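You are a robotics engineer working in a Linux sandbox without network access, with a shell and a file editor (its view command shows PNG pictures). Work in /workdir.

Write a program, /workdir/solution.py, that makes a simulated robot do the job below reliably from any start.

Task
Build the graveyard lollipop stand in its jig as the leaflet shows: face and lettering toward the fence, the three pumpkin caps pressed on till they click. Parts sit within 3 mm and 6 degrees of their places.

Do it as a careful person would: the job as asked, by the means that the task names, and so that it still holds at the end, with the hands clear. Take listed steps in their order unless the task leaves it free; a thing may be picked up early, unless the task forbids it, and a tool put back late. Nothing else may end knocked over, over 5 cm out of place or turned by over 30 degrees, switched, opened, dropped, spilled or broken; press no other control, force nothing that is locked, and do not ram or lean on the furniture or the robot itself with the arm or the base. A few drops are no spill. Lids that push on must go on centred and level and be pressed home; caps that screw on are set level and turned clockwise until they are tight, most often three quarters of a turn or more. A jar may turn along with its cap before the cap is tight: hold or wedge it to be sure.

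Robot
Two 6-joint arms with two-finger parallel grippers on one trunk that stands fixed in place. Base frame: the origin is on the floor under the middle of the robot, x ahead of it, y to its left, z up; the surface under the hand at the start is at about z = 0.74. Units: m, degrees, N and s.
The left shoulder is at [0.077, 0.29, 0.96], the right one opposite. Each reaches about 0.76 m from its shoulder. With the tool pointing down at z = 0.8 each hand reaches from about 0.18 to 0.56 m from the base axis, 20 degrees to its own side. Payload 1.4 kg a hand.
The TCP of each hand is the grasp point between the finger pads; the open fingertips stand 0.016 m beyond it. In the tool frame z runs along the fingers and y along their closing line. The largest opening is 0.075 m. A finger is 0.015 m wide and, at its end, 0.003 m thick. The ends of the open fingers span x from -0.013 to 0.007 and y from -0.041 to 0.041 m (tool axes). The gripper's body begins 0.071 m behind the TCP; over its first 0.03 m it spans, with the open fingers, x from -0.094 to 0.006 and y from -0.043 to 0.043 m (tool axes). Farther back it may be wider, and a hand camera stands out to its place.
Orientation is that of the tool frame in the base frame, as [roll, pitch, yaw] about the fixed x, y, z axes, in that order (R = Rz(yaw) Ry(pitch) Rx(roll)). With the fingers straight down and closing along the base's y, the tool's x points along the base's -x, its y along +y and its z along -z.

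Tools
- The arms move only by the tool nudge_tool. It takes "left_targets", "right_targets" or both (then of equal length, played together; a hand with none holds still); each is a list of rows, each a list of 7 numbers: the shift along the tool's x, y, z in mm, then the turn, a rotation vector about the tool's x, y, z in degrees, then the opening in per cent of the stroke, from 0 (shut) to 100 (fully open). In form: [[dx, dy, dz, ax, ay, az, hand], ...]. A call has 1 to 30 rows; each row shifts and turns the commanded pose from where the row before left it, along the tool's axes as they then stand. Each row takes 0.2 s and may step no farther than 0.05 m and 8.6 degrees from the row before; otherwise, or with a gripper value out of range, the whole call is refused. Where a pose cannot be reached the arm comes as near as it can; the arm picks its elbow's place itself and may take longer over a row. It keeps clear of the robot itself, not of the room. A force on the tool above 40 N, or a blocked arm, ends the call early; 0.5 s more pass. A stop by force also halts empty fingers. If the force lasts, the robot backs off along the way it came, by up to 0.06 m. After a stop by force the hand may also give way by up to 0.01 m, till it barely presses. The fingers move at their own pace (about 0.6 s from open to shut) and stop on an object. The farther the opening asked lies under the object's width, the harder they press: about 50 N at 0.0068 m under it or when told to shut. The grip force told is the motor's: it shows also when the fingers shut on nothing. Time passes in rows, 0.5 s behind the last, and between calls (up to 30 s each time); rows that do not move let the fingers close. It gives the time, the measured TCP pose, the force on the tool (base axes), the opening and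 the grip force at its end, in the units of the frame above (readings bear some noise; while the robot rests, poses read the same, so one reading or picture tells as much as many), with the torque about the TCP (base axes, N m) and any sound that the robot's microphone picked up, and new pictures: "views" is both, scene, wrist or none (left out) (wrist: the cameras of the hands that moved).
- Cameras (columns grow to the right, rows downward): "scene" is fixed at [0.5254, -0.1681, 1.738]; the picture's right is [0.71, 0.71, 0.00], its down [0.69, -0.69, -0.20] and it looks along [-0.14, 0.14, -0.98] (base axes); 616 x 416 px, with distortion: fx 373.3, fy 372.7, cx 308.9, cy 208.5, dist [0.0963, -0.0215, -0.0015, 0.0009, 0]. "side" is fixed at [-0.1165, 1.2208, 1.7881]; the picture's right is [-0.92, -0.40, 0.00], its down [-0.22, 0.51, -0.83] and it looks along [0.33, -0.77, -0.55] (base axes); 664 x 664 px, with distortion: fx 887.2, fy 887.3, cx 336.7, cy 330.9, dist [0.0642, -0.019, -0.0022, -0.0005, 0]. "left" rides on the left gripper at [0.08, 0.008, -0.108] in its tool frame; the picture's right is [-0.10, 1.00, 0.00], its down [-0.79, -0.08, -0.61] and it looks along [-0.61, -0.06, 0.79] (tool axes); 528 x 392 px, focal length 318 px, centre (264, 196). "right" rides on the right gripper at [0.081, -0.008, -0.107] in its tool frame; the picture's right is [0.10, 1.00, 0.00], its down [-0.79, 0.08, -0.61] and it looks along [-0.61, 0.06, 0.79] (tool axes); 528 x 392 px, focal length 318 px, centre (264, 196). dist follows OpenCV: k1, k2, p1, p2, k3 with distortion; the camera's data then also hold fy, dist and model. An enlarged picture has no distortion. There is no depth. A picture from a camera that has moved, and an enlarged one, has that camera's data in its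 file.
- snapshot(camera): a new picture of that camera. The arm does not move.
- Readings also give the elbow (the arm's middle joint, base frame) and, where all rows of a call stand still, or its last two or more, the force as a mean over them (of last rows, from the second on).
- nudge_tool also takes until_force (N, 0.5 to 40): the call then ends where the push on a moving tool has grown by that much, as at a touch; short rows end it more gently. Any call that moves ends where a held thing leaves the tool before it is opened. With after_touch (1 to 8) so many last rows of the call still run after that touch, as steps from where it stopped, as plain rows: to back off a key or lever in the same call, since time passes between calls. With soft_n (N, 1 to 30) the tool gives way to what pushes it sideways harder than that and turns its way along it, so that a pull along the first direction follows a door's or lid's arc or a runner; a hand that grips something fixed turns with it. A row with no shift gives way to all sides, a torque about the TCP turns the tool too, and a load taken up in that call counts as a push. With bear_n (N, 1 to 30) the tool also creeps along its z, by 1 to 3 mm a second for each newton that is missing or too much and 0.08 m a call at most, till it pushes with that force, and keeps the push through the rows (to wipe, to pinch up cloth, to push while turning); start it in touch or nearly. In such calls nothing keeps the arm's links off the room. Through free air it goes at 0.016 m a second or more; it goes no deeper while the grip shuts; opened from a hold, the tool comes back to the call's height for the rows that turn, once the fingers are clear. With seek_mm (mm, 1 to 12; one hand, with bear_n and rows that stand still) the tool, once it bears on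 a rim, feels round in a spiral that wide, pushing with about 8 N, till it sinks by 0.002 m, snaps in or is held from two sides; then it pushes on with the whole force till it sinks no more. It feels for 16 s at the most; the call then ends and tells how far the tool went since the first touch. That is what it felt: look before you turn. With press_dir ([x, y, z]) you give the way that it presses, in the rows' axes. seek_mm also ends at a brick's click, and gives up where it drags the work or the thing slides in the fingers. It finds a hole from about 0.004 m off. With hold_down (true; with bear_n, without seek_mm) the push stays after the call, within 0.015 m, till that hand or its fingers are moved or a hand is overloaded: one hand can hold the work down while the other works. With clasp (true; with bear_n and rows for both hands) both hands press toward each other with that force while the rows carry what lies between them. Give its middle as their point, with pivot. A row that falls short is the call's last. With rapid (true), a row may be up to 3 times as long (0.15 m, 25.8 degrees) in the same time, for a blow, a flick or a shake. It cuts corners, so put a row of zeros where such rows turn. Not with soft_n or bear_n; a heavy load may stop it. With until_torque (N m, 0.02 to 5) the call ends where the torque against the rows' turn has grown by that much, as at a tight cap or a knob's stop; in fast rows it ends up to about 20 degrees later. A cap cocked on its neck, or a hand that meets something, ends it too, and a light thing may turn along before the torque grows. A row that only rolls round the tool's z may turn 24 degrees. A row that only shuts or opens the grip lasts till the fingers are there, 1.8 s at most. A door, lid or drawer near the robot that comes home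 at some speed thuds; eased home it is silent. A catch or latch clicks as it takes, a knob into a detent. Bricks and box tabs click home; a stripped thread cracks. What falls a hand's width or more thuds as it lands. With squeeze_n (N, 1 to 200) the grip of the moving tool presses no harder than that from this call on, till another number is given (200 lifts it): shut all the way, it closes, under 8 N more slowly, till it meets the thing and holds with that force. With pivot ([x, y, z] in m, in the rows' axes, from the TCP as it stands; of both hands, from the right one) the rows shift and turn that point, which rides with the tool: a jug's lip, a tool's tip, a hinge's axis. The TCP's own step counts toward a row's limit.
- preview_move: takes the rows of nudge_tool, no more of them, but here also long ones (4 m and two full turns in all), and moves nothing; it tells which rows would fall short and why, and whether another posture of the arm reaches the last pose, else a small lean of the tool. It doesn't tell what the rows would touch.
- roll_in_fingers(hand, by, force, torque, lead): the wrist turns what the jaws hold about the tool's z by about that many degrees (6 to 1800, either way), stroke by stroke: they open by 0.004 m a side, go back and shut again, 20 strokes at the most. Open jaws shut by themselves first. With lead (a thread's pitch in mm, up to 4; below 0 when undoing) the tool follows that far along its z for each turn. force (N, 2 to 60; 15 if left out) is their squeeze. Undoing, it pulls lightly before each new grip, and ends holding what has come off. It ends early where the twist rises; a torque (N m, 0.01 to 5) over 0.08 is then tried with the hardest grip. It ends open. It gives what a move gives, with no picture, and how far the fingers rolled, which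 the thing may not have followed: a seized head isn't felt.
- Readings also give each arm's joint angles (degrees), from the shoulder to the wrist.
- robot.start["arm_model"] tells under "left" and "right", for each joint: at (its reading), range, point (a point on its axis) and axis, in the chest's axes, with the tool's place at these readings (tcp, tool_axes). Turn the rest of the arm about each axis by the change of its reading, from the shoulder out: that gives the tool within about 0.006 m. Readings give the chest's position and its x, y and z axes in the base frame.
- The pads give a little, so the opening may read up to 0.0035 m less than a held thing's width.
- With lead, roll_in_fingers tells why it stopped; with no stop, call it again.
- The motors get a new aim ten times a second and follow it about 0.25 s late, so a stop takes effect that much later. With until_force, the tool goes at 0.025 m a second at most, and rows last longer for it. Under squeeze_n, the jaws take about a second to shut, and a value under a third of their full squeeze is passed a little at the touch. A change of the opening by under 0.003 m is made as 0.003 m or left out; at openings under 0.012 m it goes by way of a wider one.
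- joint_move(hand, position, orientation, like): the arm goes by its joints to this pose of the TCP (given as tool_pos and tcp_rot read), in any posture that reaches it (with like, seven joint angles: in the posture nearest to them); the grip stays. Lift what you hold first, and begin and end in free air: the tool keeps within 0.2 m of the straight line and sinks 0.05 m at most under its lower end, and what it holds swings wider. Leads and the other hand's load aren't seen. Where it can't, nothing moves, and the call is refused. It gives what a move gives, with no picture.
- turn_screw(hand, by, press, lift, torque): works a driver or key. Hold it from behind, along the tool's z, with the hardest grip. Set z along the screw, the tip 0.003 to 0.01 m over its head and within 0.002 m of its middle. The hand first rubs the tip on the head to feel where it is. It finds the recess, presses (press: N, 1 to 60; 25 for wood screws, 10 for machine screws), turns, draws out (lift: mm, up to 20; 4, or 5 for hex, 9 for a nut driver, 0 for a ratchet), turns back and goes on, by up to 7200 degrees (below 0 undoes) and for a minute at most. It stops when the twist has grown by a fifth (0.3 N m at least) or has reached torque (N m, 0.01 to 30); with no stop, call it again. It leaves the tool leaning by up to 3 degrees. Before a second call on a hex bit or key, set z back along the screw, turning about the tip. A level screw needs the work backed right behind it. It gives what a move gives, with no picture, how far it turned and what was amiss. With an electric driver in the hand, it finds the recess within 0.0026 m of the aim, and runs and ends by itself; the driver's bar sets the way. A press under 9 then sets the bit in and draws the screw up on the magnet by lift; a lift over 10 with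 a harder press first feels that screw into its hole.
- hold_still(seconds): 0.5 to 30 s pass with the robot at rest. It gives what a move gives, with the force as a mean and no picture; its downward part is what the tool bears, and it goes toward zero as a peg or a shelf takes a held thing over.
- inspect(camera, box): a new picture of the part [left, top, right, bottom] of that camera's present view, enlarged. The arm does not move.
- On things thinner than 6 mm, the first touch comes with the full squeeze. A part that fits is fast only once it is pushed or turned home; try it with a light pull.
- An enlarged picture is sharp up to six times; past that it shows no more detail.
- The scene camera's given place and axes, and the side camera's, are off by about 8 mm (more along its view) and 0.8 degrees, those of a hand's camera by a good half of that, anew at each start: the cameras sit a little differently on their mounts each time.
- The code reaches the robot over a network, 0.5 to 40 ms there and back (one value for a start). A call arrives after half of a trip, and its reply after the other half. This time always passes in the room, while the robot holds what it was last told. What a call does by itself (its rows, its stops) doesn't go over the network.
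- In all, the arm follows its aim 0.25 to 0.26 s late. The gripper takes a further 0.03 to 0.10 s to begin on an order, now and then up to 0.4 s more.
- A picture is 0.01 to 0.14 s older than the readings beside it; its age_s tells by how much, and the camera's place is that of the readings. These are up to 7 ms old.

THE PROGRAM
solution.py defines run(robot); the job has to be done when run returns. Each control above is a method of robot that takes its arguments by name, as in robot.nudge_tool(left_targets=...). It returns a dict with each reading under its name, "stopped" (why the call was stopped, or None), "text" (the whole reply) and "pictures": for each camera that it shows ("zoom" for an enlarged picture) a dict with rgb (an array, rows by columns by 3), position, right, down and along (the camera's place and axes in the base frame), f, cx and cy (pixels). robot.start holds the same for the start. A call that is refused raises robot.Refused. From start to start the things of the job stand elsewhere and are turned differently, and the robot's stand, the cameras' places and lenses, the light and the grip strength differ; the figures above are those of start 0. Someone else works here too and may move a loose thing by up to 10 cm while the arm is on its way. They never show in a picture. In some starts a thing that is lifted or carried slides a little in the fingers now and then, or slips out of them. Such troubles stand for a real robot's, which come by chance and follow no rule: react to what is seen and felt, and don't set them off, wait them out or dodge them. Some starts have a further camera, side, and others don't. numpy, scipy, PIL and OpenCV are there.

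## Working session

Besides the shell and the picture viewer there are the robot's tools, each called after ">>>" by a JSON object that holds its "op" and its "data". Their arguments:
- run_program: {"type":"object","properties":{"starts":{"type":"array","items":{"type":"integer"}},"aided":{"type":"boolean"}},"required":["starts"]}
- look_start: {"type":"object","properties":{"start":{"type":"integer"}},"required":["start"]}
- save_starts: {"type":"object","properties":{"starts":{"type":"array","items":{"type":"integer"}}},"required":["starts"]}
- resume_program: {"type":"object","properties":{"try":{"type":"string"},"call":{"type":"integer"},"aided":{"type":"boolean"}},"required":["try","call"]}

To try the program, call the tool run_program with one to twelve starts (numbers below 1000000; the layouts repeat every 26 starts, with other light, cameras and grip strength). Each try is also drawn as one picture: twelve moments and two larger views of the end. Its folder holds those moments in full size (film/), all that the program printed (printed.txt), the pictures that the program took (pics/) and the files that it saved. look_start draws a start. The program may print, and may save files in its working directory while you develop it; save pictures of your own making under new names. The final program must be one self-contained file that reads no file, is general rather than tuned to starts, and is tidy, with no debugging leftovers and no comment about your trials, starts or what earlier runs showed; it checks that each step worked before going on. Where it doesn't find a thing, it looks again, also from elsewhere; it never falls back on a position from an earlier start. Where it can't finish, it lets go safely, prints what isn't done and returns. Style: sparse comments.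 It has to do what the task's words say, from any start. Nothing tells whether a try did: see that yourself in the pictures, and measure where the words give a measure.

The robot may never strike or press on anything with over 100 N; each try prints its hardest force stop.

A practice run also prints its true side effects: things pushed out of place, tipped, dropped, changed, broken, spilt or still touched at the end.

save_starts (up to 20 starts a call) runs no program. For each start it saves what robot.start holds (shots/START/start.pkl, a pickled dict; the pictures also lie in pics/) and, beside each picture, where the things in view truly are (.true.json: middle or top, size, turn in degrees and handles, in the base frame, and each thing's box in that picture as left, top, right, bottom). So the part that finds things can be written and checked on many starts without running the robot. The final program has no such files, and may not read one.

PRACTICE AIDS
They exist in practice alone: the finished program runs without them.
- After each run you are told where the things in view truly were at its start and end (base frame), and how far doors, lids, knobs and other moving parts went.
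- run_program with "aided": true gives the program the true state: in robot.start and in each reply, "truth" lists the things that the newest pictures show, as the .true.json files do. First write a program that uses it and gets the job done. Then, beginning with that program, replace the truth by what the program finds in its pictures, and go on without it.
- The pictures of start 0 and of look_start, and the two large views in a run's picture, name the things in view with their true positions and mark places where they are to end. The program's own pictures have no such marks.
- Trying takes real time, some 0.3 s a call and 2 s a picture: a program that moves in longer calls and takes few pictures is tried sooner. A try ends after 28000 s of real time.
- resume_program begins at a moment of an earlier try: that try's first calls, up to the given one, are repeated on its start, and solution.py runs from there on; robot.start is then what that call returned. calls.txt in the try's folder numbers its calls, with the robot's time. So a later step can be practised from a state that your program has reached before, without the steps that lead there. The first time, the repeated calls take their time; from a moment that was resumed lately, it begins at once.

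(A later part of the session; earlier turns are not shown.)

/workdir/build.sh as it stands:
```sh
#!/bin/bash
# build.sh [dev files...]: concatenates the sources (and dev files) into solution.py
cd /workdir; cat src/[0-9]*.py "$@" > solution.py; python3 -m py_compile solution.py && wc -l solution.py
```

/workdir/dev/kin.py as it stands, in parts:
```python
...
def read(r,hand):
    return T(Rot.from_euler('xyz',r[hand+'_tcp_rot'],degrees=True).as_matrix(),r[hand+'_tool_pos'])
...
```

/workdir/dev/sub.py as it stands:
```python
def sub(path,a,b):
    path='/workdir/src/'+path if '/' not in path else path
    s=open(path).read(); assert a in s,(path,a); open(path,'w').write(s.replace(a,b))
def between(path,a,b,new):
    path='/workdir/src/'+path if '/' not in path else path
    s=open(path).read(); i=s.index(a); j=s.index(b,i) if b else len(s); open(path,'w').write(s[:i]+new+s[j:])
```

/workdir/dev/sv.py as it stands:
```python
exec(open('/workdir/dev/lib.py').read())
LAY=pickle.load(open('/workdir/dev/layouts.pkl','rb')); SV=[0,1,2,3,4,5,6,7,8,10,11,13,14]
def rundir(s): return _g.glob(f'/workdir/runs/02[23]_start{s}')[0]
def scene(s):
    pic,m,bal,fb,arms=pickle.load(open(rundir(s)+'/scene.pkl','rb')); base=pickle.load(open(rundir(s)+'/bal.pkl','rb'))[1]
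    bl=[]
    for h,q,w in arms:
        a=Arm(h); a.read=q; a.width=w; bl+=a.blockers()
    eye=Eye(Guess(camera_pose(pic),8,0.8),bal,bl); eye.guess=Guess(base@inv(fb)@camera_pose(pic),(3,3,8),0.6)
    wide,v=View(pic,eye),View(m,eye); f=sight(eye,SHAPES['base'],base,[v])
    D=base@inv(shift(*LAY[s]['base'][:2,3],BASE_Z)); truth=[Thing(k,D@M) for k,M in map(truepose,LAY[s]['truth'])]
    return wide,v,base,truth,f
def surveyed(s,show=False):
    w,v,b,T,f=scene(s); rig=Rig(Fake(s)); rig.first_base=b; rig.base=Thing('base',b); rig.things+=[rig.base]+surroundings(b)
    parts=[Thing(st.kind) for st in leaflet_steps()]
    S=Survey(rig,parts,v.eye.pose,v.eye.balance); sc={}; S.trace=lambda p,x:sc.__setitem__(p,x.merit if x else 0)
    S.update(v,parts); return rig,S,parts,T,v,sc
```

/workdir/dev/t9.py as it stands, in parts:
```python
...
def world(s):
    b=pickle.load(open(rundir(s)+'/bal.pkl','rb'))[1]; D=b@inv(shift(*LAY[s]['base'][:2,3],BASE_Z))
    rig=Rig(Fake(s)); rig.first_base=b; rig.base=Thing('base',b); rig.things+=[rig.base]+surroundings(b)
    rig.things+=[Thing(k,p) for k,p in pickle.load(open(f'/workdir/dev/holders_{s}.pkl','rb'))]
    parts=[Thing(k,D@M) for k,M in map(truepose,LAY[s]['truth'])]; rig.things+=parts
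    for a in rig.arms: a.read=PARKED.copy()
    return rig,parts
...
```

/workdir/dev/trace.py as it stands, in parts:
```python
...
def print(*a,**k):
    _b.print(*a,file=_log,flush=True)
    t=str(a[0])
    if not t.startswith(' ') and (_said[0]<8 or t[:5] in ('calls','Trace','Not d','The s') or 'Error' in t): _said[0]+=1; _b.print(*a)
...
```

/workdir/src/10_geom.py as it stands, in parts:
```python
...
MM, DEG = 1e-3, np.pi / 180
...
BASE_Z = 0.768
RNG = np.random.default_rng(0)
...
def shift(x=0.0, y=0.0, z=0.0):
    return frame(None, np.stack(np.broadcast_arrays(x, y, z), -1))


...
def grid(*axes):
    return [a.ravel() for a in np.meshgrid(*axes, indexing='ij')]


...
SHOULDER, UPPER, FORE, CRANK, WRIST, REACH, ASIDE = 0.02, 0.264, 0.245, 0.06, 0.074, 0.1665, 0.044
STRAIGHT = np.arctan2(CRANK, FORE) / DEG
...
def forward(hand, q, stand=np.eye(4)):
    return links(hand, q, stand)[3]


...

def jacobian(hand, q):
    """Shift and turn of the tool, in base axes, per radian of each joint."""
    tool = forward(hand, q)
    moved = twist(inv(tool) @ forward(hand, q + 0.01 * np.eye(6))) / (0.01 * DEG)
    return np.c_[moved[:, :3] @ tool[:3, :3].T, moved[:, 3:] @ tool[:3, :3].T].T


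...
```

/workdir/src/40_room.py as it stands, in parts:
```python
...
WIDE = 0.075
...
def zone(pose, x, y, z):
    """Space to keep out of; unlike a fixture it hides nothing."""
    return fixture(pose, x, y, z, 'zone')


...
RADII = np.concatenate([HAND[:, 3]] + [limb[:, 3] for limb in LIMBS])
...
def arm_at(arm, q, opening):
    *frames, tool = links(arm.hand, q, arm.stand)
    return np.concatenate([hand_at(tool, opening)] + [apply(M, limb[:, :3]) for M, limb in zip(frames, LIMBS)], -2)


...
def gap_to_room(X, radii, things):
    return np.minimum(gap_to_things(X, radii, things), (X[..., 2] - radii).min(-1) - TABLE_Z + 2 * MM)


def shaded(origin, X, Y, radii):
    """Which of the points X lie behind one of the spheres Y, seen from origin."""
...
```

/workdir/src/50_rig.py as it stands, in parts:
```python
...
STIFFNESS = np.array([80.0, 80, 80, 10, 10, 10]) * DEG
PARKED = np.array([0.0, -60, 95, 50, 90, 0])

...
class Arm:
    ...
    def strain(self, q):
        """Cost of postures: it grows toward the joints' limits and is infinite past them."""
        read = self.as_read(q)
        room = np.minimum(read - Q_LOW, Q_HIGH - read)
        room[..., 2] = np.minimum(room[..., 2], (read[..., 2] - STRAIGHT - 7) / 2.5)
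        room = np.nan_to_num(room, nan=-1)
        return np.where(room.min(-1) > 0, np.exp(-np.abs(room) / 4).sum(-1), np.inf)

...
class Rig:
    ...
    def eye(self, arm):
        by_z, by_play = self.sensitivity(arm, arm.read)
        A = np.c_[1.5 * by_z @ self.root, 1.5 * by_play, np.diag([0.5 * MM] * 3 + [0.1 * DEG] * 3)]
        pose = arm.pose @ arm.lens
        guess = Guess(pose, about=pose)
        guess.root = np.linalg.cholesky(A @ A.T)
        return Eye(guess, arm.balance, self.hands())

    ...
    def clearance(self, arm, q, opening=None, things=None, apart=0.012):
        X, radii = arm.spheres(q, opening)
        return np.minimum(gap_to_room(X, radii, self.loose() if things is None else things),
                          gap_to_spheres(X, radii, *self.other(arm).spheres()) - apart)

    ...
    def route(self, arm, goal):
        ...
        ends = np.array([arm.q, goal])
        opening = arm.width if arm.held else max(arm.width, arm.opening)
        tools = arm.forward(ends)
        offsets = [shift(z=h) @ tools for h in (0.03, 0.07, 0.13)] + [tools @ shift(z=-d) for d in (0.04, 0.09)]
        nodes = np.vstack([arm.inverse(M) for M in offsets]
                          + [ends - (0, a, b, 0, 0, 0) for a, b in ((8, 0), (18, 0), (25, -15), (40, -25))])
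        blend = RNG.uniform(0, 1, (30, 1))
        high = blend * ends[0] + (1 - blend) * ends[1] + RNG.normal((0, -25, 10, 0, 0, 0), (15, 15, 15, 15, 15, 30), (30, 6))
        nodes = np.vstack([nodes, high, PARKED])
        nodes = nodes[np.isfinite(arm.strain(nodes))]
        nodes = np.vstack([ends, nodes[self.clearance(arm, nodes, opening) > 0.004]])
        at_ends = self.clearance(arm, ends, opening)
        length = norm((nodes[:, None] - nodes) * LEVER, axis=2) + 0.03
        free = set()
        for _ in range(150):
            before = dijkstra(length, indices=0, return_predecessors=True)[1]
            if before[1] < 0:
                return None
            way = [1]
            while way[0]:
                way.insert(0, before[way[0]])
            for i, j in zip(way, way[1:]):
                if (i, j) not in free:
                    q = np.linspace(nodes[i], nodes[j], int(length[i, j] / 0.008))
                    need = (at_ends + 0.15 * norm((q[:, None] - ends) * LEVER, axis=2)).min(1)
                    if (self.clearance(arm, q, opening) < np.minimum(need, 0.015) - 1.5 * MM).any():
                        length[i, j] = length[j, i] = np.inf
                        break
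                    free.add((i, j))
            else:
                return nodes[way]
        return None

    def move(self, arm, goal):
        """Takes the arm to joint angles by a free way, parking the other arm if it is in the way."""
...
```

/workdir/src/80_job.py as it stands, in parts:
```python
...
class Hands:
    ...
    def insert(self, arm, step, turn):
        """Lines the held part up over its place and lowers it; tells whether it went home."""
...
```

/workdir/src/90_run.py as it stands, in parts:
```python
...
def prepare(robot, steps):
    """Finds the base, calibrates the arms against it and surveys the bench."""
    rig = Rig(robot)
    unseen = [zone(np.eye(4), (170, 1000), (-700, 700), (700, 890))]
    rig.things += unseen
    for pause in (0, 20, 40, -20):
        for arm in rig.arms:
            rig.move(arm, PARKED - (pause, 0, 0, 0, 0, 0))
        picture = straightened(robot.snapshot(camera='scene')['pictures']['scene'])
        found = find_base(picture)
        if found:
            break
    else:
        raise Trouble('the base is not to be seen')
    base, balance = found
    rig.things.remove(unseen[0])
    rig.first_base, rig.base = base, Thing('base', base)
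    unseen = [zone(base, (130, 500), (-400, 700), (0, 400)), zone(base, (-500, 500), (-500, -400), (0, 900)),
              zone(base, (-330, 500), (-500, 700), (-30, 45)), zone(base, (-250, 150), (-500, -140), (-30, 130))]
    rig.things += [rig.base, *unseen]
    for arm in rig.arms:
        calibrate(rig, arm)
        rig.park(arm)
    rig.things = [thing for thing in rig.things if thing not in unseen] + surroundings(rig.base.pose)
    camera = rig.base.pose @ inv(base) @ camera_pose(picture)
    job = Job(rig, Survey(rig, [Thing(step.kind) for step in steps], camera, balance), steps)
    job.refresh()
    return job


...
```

>>> {"op": "run_program", "data": {"starts": [0]}}

```text
start 0: the program ran to its end; ended at 25 s after 7 calls; force stops 0; side effects: none; picture: runs/024_start0/film.png
truly, at the start (base frame, m): pegged tree half middle [0.513, -0.289, 0.816], turned -101.0 degrees; forked tree half middle [0.579, -0.302, 0.817], turned -101.0 degrees; round gravestone middle [0.368, -0.301, 0.782], turned -101.0 degrees; cross gravestone middle [0.436, -0.315, 0.788], turned -101.0 degrees; pointed gravestone middle [0.383, -0.223, 0.786], turned -101.0 degrees; plywood ghost middle [0.452, -0.236, 0.796], turned -101.0 degrees; fence post middle [0.65, 0.058, 0.768], turned 169.0 degrees; fence post middle [0.199, 0.049, 0.768], turned -145.0 degrees; fence post middle [0.6, 0.112, 0.768], turned 70.0 degrees; fence rail middle [0.33, -0.042, 0.756], turned -118.0 degrees; yellow ball lollipop middle [0.2, 0.219, 0.748], turned -161.0 degrees; purple ball lollipop middle [0.625, -0.036, 0.748], turned 20.0 degrees; red ball lollipop middle [0.361, 0.11, 0.748], turned -96.0 degrees; pumpkin cap middle [0.404, 0.293, 0.771],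 turned -95.0 degrees; pumpkin cap middle [0.468, 0.288, 0.771], turned -95.0 degrees; pumpkin cap middle [0.533, 0.282, 0.771], turned -95.0 degrees
truly, at the end (base frame, m): pegged tree half middle [0.513, -0.289, 0.816], turned -101.0 degrees; forked tree half middle [0.579, -0.302, 0.817], turned -101.0 degrees; round gravestone middle [0.368, -0.301, 0.782], turned -101.0 degrees; cross gravestone middle [0.436, -0.315, 0.788], turned -101.0 degrees; pointed gravestone middle [0.383, -0.223, 0.786], turned -101.0 degrees; plywood ghost middle [0.452, -0.236, 0.796], turned -101.0 degrees; fence post middle [0.65, 0.058, 0.768], turned 169.0 degrees; fence post middle [0.199, 0.049, 0.768], turned -145.0 degrees; fence post middle [0.6, 0.112, 0.768], turned 70.0 degrees; fence rail middle [0.33, -0.042, 0.756], turned -118.0 degrees; yellow ball lollipop middle [0.2, 0.219, 0.748], turned -161.0 degrees; purple ball lollipop middle [0.625, -0.036, 0.748], turned 20.0 degrees; red ball lollipop middle [0.361, 0.11, 0.748], turned -96.0 degrees; pumpkin cap middle [0.404, 0.293, 0.771], turned -95.0 degrees; pumpkin cap middle [0.468, 0.288, 0.771], turned -95.0 degrees; pumpkin cap middle [0.533, 0.282, 0.771], turned -95.0 degrees
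the arm fell short
Not done: pegged, forked, yellow, purple, red, ghost, round, pointed, cross, post, post, post, rail, cap, cap, cap
calls 7 real 14 in calls 13
```

```bash
cd /workdir && cat > dev/log.py <<'EOF'
import pickle,sys,glob,numpy as np
np.set_printoptions(precision=3,suppress=True,linewidth=200)
def load(run):
    f=open(glob.glob(f'/workdir/runs/{run}*/log.pkl')[0],'rb'); L=[]
    while True:
        try: L.append(pickle.load(f))
        except Exception: return L
if __name__=='__main__':
    L=load(sys.argv[1]); a,b=int(sys.argv[2]),int(sys.argv[3])
    for i,(n,kw,r) in list(enumerate(L))[a:b]:
        h=[x for x in ('left','right') if x+'_targets' in kw]
        if n!='nudge_tool': print(i,n,{k:v for k,v in kw.items()}); continue
        h=h[0]; print(i,h,len(kw[h+'_targets']),'pos',np.array(r[h+'_tool_pos']),'q',np.array(r[h+'_joint angles']).round(),'F',r[h+'_ft_force'],'w',r[h+'_grip_width'],r['stopped'] or '',r.get('heard') or '')
        if len(sys.argv)>4: print('   ',r['text'][:int(sys.argv[4])])
EOF
python3 dev/log.py 024 0 9 300
```

```text
0 start {}
1 left 30 pos [0.186 0.3   1.304] q [ -0. -60.   0.  95.  50.  90.   0.] F [-0.1, -0.4, 0.0] w 0.075  
    clock: 6.6
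left_tool_pos: [0.1862, 0.3003, 1.304]
left_tcp_rot: [-1.0, 84.9, -0.8]
left_ft_force: [-0.1, -0.4, 0.0]
left_ft_torque: [-0.01, -0.03, 0.0]
left_grip_width: 0.075
left_grasp_force: 0.0
left_joint angles: [-0.2, -60.1, 0.0, 95.2, 49.7, 89.9, 0.1]
left_elbow: [-0.149, 0.2989, 1.0911]
right
2 right 30 pos [ 0.186 -0.299  1.304] q [ -1. -60.   0.  95.  50.  89.   0.] F [0.3, -0.4, -0.3] w 0.075  
    clock: 13.1
left_tool_pos: [0.1862, 0.3003, 1.304]
left_tcp_rot: [-1.0, 84.9, -0.8]
left_ft_force: [0.2, -0.5, 0.4]
left_ft_torque: [-0.05, -0.02, 0.03]
left_grip_width: 0.075
left_grasp_force: 0.2
left_joint angles: [-0.2, -60.1, 0.0, 95.2, 49.7, 89.9, 0.1]
left_elbow: [-0.149, 0.2989, 1.0911]
righ
3 snapshot {'camera': 'scene'}
4 left 30 pos [0.151 0.347 1.156] q [-41. -52.   0.  96.  88.  93.  48.] F [-0.1, -0.4, -0.6] w 0.075  
    clock: 17.4
left_tool_pos: [0.1507, 0.3474, 1.1561]
left_tcp_rot: [-141.8, 32.0, -78.9]
left_ft_force: [-0.1, -0.4, -0.6]
left_ft_torque: [0.03, -0.03, -0.01]
left_grip_width: 0.075
left_grasp_force: 0.1
left_joint angles: [-40.9, -52.1, 0.0, 96.3, 87.6, 93.1, 47.5]
left_elbow: [-0.0818, 0.1769, 1.1
5 left 30 pos [0.151 0.348 1.155] q [-43. -52.   0.  96.  88.  92.  47.] F [-0.3, -0.2, -3.1] w 0.075  
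    clock: 18.1
left_tool_pos: [0.1511, 0.3479, 1.1553]
left_tcp_rot: [-141.7, 31.3, -77.9]
left_ft_force: [-0.3, -0.2, -3.1]
left_ft_torque: [0.02, -0.01, 0.05]
left_grip_width: 0.075
left_grasp_force: 0.1
left_joint angles: [-42.7, -52.1, 0.0, 96.5, 87.7, 92.0, 47.4]
left_elbow: [-0.078, 0.1721, 1.121
6 left 30 pos [0.538 0.158 1.045] q [  6.  16.   0.  89.  39.  72. 118.] F [-1.2, 0.4, -1.1] w 0.075  
    clock: 22.8
left_tool_pos: [0.5379, 0.1581, 1.0448]
left_tcp_rot: [-152.0, -29.9, -82.4]
left_ft_force: [-1.2, 0.4, -1.1]
left_ft_torque: [-0.01, -0.03, -0.03]
left_grip_width: 0.075
left_grasp_force: 0.0
left_joint angles: [6.2, 15.8, 0.0, 88.9, 39.0, 71.7, 117.5]
left_elbow: [0.1521, 0.29, 1.2141]
7 left 10 pos [0.538 0.156 1.045] q [  7.  17.   0.  87.  42.  72. 118.] F [0.7, 0.0, -0.2] w 0.075  
    clock: 25.3
left_tool_pos: [0.5382, 0.1563, 1.0452]
left_tcp_rot: [-153.3, -29.1, -81.8]
left_ft_force: [0.7, 0.0, -0.2]
left_ft_torque: [-0.03, -0.02, 0.0]
left_grip_width: 0.075
left_grasp_force: 0.1
left_joint angles: [6.6, 16.8, 0.0, 86.6, 41.7, 72.3, 117.5]
left_elbow: [0.1562, 0.289, 1.213]
ri
```

```bash
cd /workdir && python3 - <<'EOF'
import sys; sys.path.insert(0,'dev')
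from sub import *
sub('50_rig.py',"""        room = np.nan_to_num(room, nan=-1)
""","""        room[..., 0] = np.minimum(room[..., 0], (wrist_radius(read) - 0.05) / 0.004)
        room = np.nan_to_num(room, nan=-1)
""")
sub('10_geom.py',"def jacobian(hand, q):",'''def wrist_radius(q):
    """How far the wrist stands before the first joint's axis."""
    leans = np.cumsum(q[..., 1:4], -1) - (0, STRAIGHT, 0)
    return SHOULDER + np.sin(leans * DEG) @ (UPPER, np.hypot(FORE, CRANK), WRIST)


def jacobian(hand, q):''')
sub('50_rig.py',"if (self.clearance(arm, q, opening) < np.minimum(need, 0.015) - 1.5 * MM).any():","if (wrist_radius(q).min() < 0.04\n                            or (self.clearance(arm, q, opening) < np.minimum(need, 0.015) - 1.5 * MM).any()):")
EOF
cat > dev/t17.py <<'EOF'
exec(open('/workdir/dev/t9.py').read().split("if __name__")[0])
cams=[]
for s in range(16):
    S=pickle.load(open(f'/workdir/shots/{s}/start.pkl','rb')); b=LAY[s]['base'][:2,3]
    x,y=grid(np.arange(-.33,.2,.04),np.arange(-.38,.36,.04)); X=np.c_[x+b[0],y+b[1],0*x+.76]; cams.append((np.array(S['pictures']['scene']['position']),X[X[:,0]>.19]))
rig,_=world(8); rig.things=rig.things[:2]+[zone(shift(.6,-.035,BASE_Z),(-600,500),(-520,-400),(-30,900)),zone(np.eye(4),(170,1000),(-700,700),(700,890))]
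def cost(q):
    c=0
    for a in rig.arms:
        X=arm_at(a,q,WIDE)
        if not a.strain(q[None].copy())[0]<.3 or gap_to_room(X[None],RADII+.01,rig.things)[0]<.02: return 9
        c+=np.mean([shaded(o,P,X,RADII).mean() for o,P in cams])
    return c
Q=RNG.uniform((-40,-75,70,-40,90,0),(40,-20,165,80,90,0),(500,6)).round(); C=np.array([cost(q) for q in Q])
for k in np.argsort(C)[:8]: print(Q[k],round(C[k],3),round(wrist_radius(Q[k]),3),forward('right',Q[k])[:3,3])
for q in ([0,-60,95,50,90,0],[0,-50,130,75,90,0],[0,-45,120,75,90,0],[0,-50,135,70,90,0]): print(q,cost(np.array(q,float)),wrist_radius(np.array(q,float)),forward('right',q)[:3,3])
EOF
python3 dev/t17.py
```

```text
[ -2. -57. 140.  61.  90.   0.] 0.009 0.078 [ 0.2   -0.305  0.973]
[-11. -52. 121. -26.  90.   0.] 0.011 0.07 [ 0.271 -0.341  1.412]
[-12. -74. 158. -11.  90.   0.] 0.011 0.074 [ 0.301 -0.351  1.146]
[  2. -58. 134.  55.  90.   0.] 0.012 0.075 [ 0.232 -0.294  1.026]
[ 22. -56. 127.  55.  90.   0.] 0.012 0.073 [ 0.229 -0.232  1.067]
[ -2. -55. 138.  58.  90.   0.] 0.012 0.086 [ 0.217 -0.305  0.986]
[ -0. -51. 127.  62.  90.   0.] 0.013 0.088 [ 0.226 -0.3    1.035]
[ -6. -30.  74.  24.  90.   0.] 0.014 0.084 [ 0.313 -0.327  1.456]
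[0, -60, 95, 50, 90, 0] 9 -0.04353519469163583 [ 0.186 -0.3    1.304]
[0, -50, 130, 75, 90, 0] 0.007970647773279351 0.07989702721337671 [ 0.17  -0.3    0.995]
[0, -45, 120, 75, 90, 0] 0.011043233082706768 0.09144649450142195 [ 0.197 -0.3    1.038]
[0, -50, 135, 70, 90, 0] 0.009398496240601503 0.08787637485301973 [ 0.178 -0.3    0.974]
```

```bash
cd /workdir && python3 - <<'EOF'
import sys; sys.path.insert(0,'dev')
from sub import *
sub('50_rig.py',"PARKED = np.array([0.0, -60, 95, 50, 90, 0])","PARKED = np.array([0.0, -50, 130, 75, 90, 0])\nRAISED = np.array([0.0, -30, 75, 25, 90, 0])")
sub('90_run.py',"""    for pause in (0, 20, 40, -20):
        for arm in rig.arms:
            rig.move(arm, PARKED - (pause, 0, 0, 0, 0, 0))""","""    for posture in (PARKED, RAISED, PARKED):
        for arm in rig.arms:
            rig.move(arm, posture)""")
sub('50_rig.py',"nodes = np.vstack([nodes, high, PARKED])","nodes = np.vstack([nodes, high, PARKED, RAISED])")
EOF
./build.sh dev/trace.py dev/harness.py
```

```text
2575 solution.py
```

>>> {"op": "run_program", "data": {"starts": [0]}}

```text
start 0: the program ran to its end; ended at 848 s after 448 calls; force stops 0; side effects: none; picture: runs/025_start0/film.png
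truly, at the start (base frame, m): pegged tree half middle [0.513, -0.289, 0.816], turned -101.0 degrees; forked tree half middle [0.579, -0.302, 0.817], turned -101.0 degrees; round gravestone middle [0.368, -0.301, 0.782], turned -101.0 degrees; cross gravestone middle [0.436, -0.315, 0.788], turned -101.0 degrees; pointed gravestone middle [0.383, -0.223, 0.786], turned -101.0 degrees; plywood ghost middle [0.452, -0.236, 0.796], turned -101.0 degrees; fence post middle [0.65, 0.058, 0.768], turned 169.0 degrees; fence post middle [0.199, 0.049, 0.768], turned -145.0 degrees; fence post middle [0.6, 0.112, 0.768], turned 70.0 degrees; fence rail middle [0.33, -0.042, 0.756], turned -118.0 degrees; yellow ball lollipop middle [0.2, 0.219, 0.748], turned -161.0 degrees; purple ball lollipop middle [0.625, -0.036, 0.748], turned 20.0 degrees; red ball lollipop middle [0.361, 0.11, 0.748], turned -96.0 degrees; pumpkin cap middle [0.404, 0.293, 0.771], turned -95.0 degrees; pumpkin cap middle [0.468, 0.288, 0.771], turned -95.0 degrees; pumpkin cap middle [0.533, 0.282, 0.771], turned -95.0 degrees
truly, at the end (base frame, m): pegged tree half middle [0.522, -0.125, 0.824], turned -90.0 degrees; forked tree half middle [0.522, -0.125, 0.839], turned -1.0 degrees; round gravestone middle [0.368, -0.301, 0.782], turned -101.0 degrees; cross gravestone middle [0.436, -0.315, 0.788], turned -101.0 degrees; pointed gravestone middle [0.383, -0.223, 0.786], turned -101.0 degrees; plywood ghost middle [0.452, -0.236, 0.796], turned -101.0 degrees; fence post middle [0.65, 0.058, 0.768], turned 169.0 degrees; fence post middle [0.199, 0.049, 0.768], turned -145.0 degrees; fence post middle [0.6, 0.112, 0.768], turned 70.0 degrees; fence rail middle [0.33, -0.042, 0.756],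 turned -118.0 degrees; yellow ball lollipop middle [0.552, 0.074, 0.799], turned -107.0 degrees; purple ball lollipop middle [0.241, -0.231, 0.748], turned 25.0 degrees; red ball lollipop middle [0.361, 0.11, 0.748], turned -96.0 degrees; pumpkin cap middle [0.404, 0.293, 0.771], turned -95.0 degrees; pumpkin cap middle [0.468, 0.288, 0.771], turned -95.0 degrees; pumpkin cap middle [0.533, 0.282, 0.771], turned -95.0 degrees
purple: no free way for the arm
purple: the arm fell short
yellow: the arm fell short
purple: the arm fell short
purple: the arm fell short
purple: the arm fell short
purple: the arm fell short
purple: the arm fell short
Not done: purple, red, ghost, round, pointed, cross, post, post, post, rail, cap, cap, cap
calls 448 real 663 in calls 567
```

```bash
cd /workdir && ls runs | tail -5 && ls runs/025* | head -60 && cat dev/show.sh && wc -l runs/025*/trace.txt && cat runs/025*/printed.txt | tail -30
```

```text
023_start5
023_start7
023_start8
024_start0
025_start0
calls.txt
edges.pkl
film
film.png
fit_028_purple.jpg
fit_029_purple.jpg
fit_030_purple.jpg
fit_031_purple.jpg
fit_032_purple.jpg
fit_033_purple.jpg
fit_034_purple.jpg
fit_035_purple.jpg
fit_038_pegged.jpg
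fit_039_pegged.jpg
fit_040_pegged.jpg
fit_043_pegged.jpg
fit_046_pegged.jpg
fit_049_pegged.jpg
fit_051_forked.jpg
fit_052_forked.jpg
fit_053_forked.jpg
fit_055_base.jpg
fit_056_pegged.jpg
fit_057_forked.jpg
fit_059_base.jpg
fit_060_pegged.jpg
fit_061_forked.jpg
fit_064_pegged.jpg
fit_065_forked.jpg
fit_068_yellow.jpg
fit_069_yellow.jpg
fit_070_yellow.jpg
fit_071_yellow.jpg
fit_072_yellow.jpg
fit_073_yellow.jpg
fit_074_yellow.jpg
fit_075_yellow.jpg
fit_076_yellow.jpg
fit_077_yellow.jpg
fit_079_base.jpg
fit_080_yellow.jpg
fit_082_base.jpg
fit_083_yellow.jpg
fit_086_yellow.jpg
fit_089_yellow.jpg
log.pkl
pics
printed.txt
solution.py
state_0.pkl
state_1.pkl
state_2.pkl
state_3.pkl
state_w.pkl
survey_0092.jpg
survey_0098.jpg
survey_0153.jpg
survey_0159.jpg
survey_0223.jpg
survey_0300.jpg
#!/bin/bash
# show.sh run [from] [to] [exclude regex]
cut -c1-170 /workdir/runs/$1*/trace.txt | grep -vE "${4:-fit .* base}" | sed 's/  */ /g; s/\[ /[/g; s/ \]/]/g' | sed -n "${2:-1},${3:-200}p"
178 runs/025_start0/trace.txt
purple: no free way for the arm
purple: the arm fell short
yellow: the arm fell short
purple: the arm fell short
purple: the arm fell short
purple: the arm fell short
purple: the arm fell short
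purple: the arm fell short
Not done: purple, red, ghost, round, pointed, cross, post, post, post, rail, cap, cap, cap
calls 448 real 663 in calls 567
```

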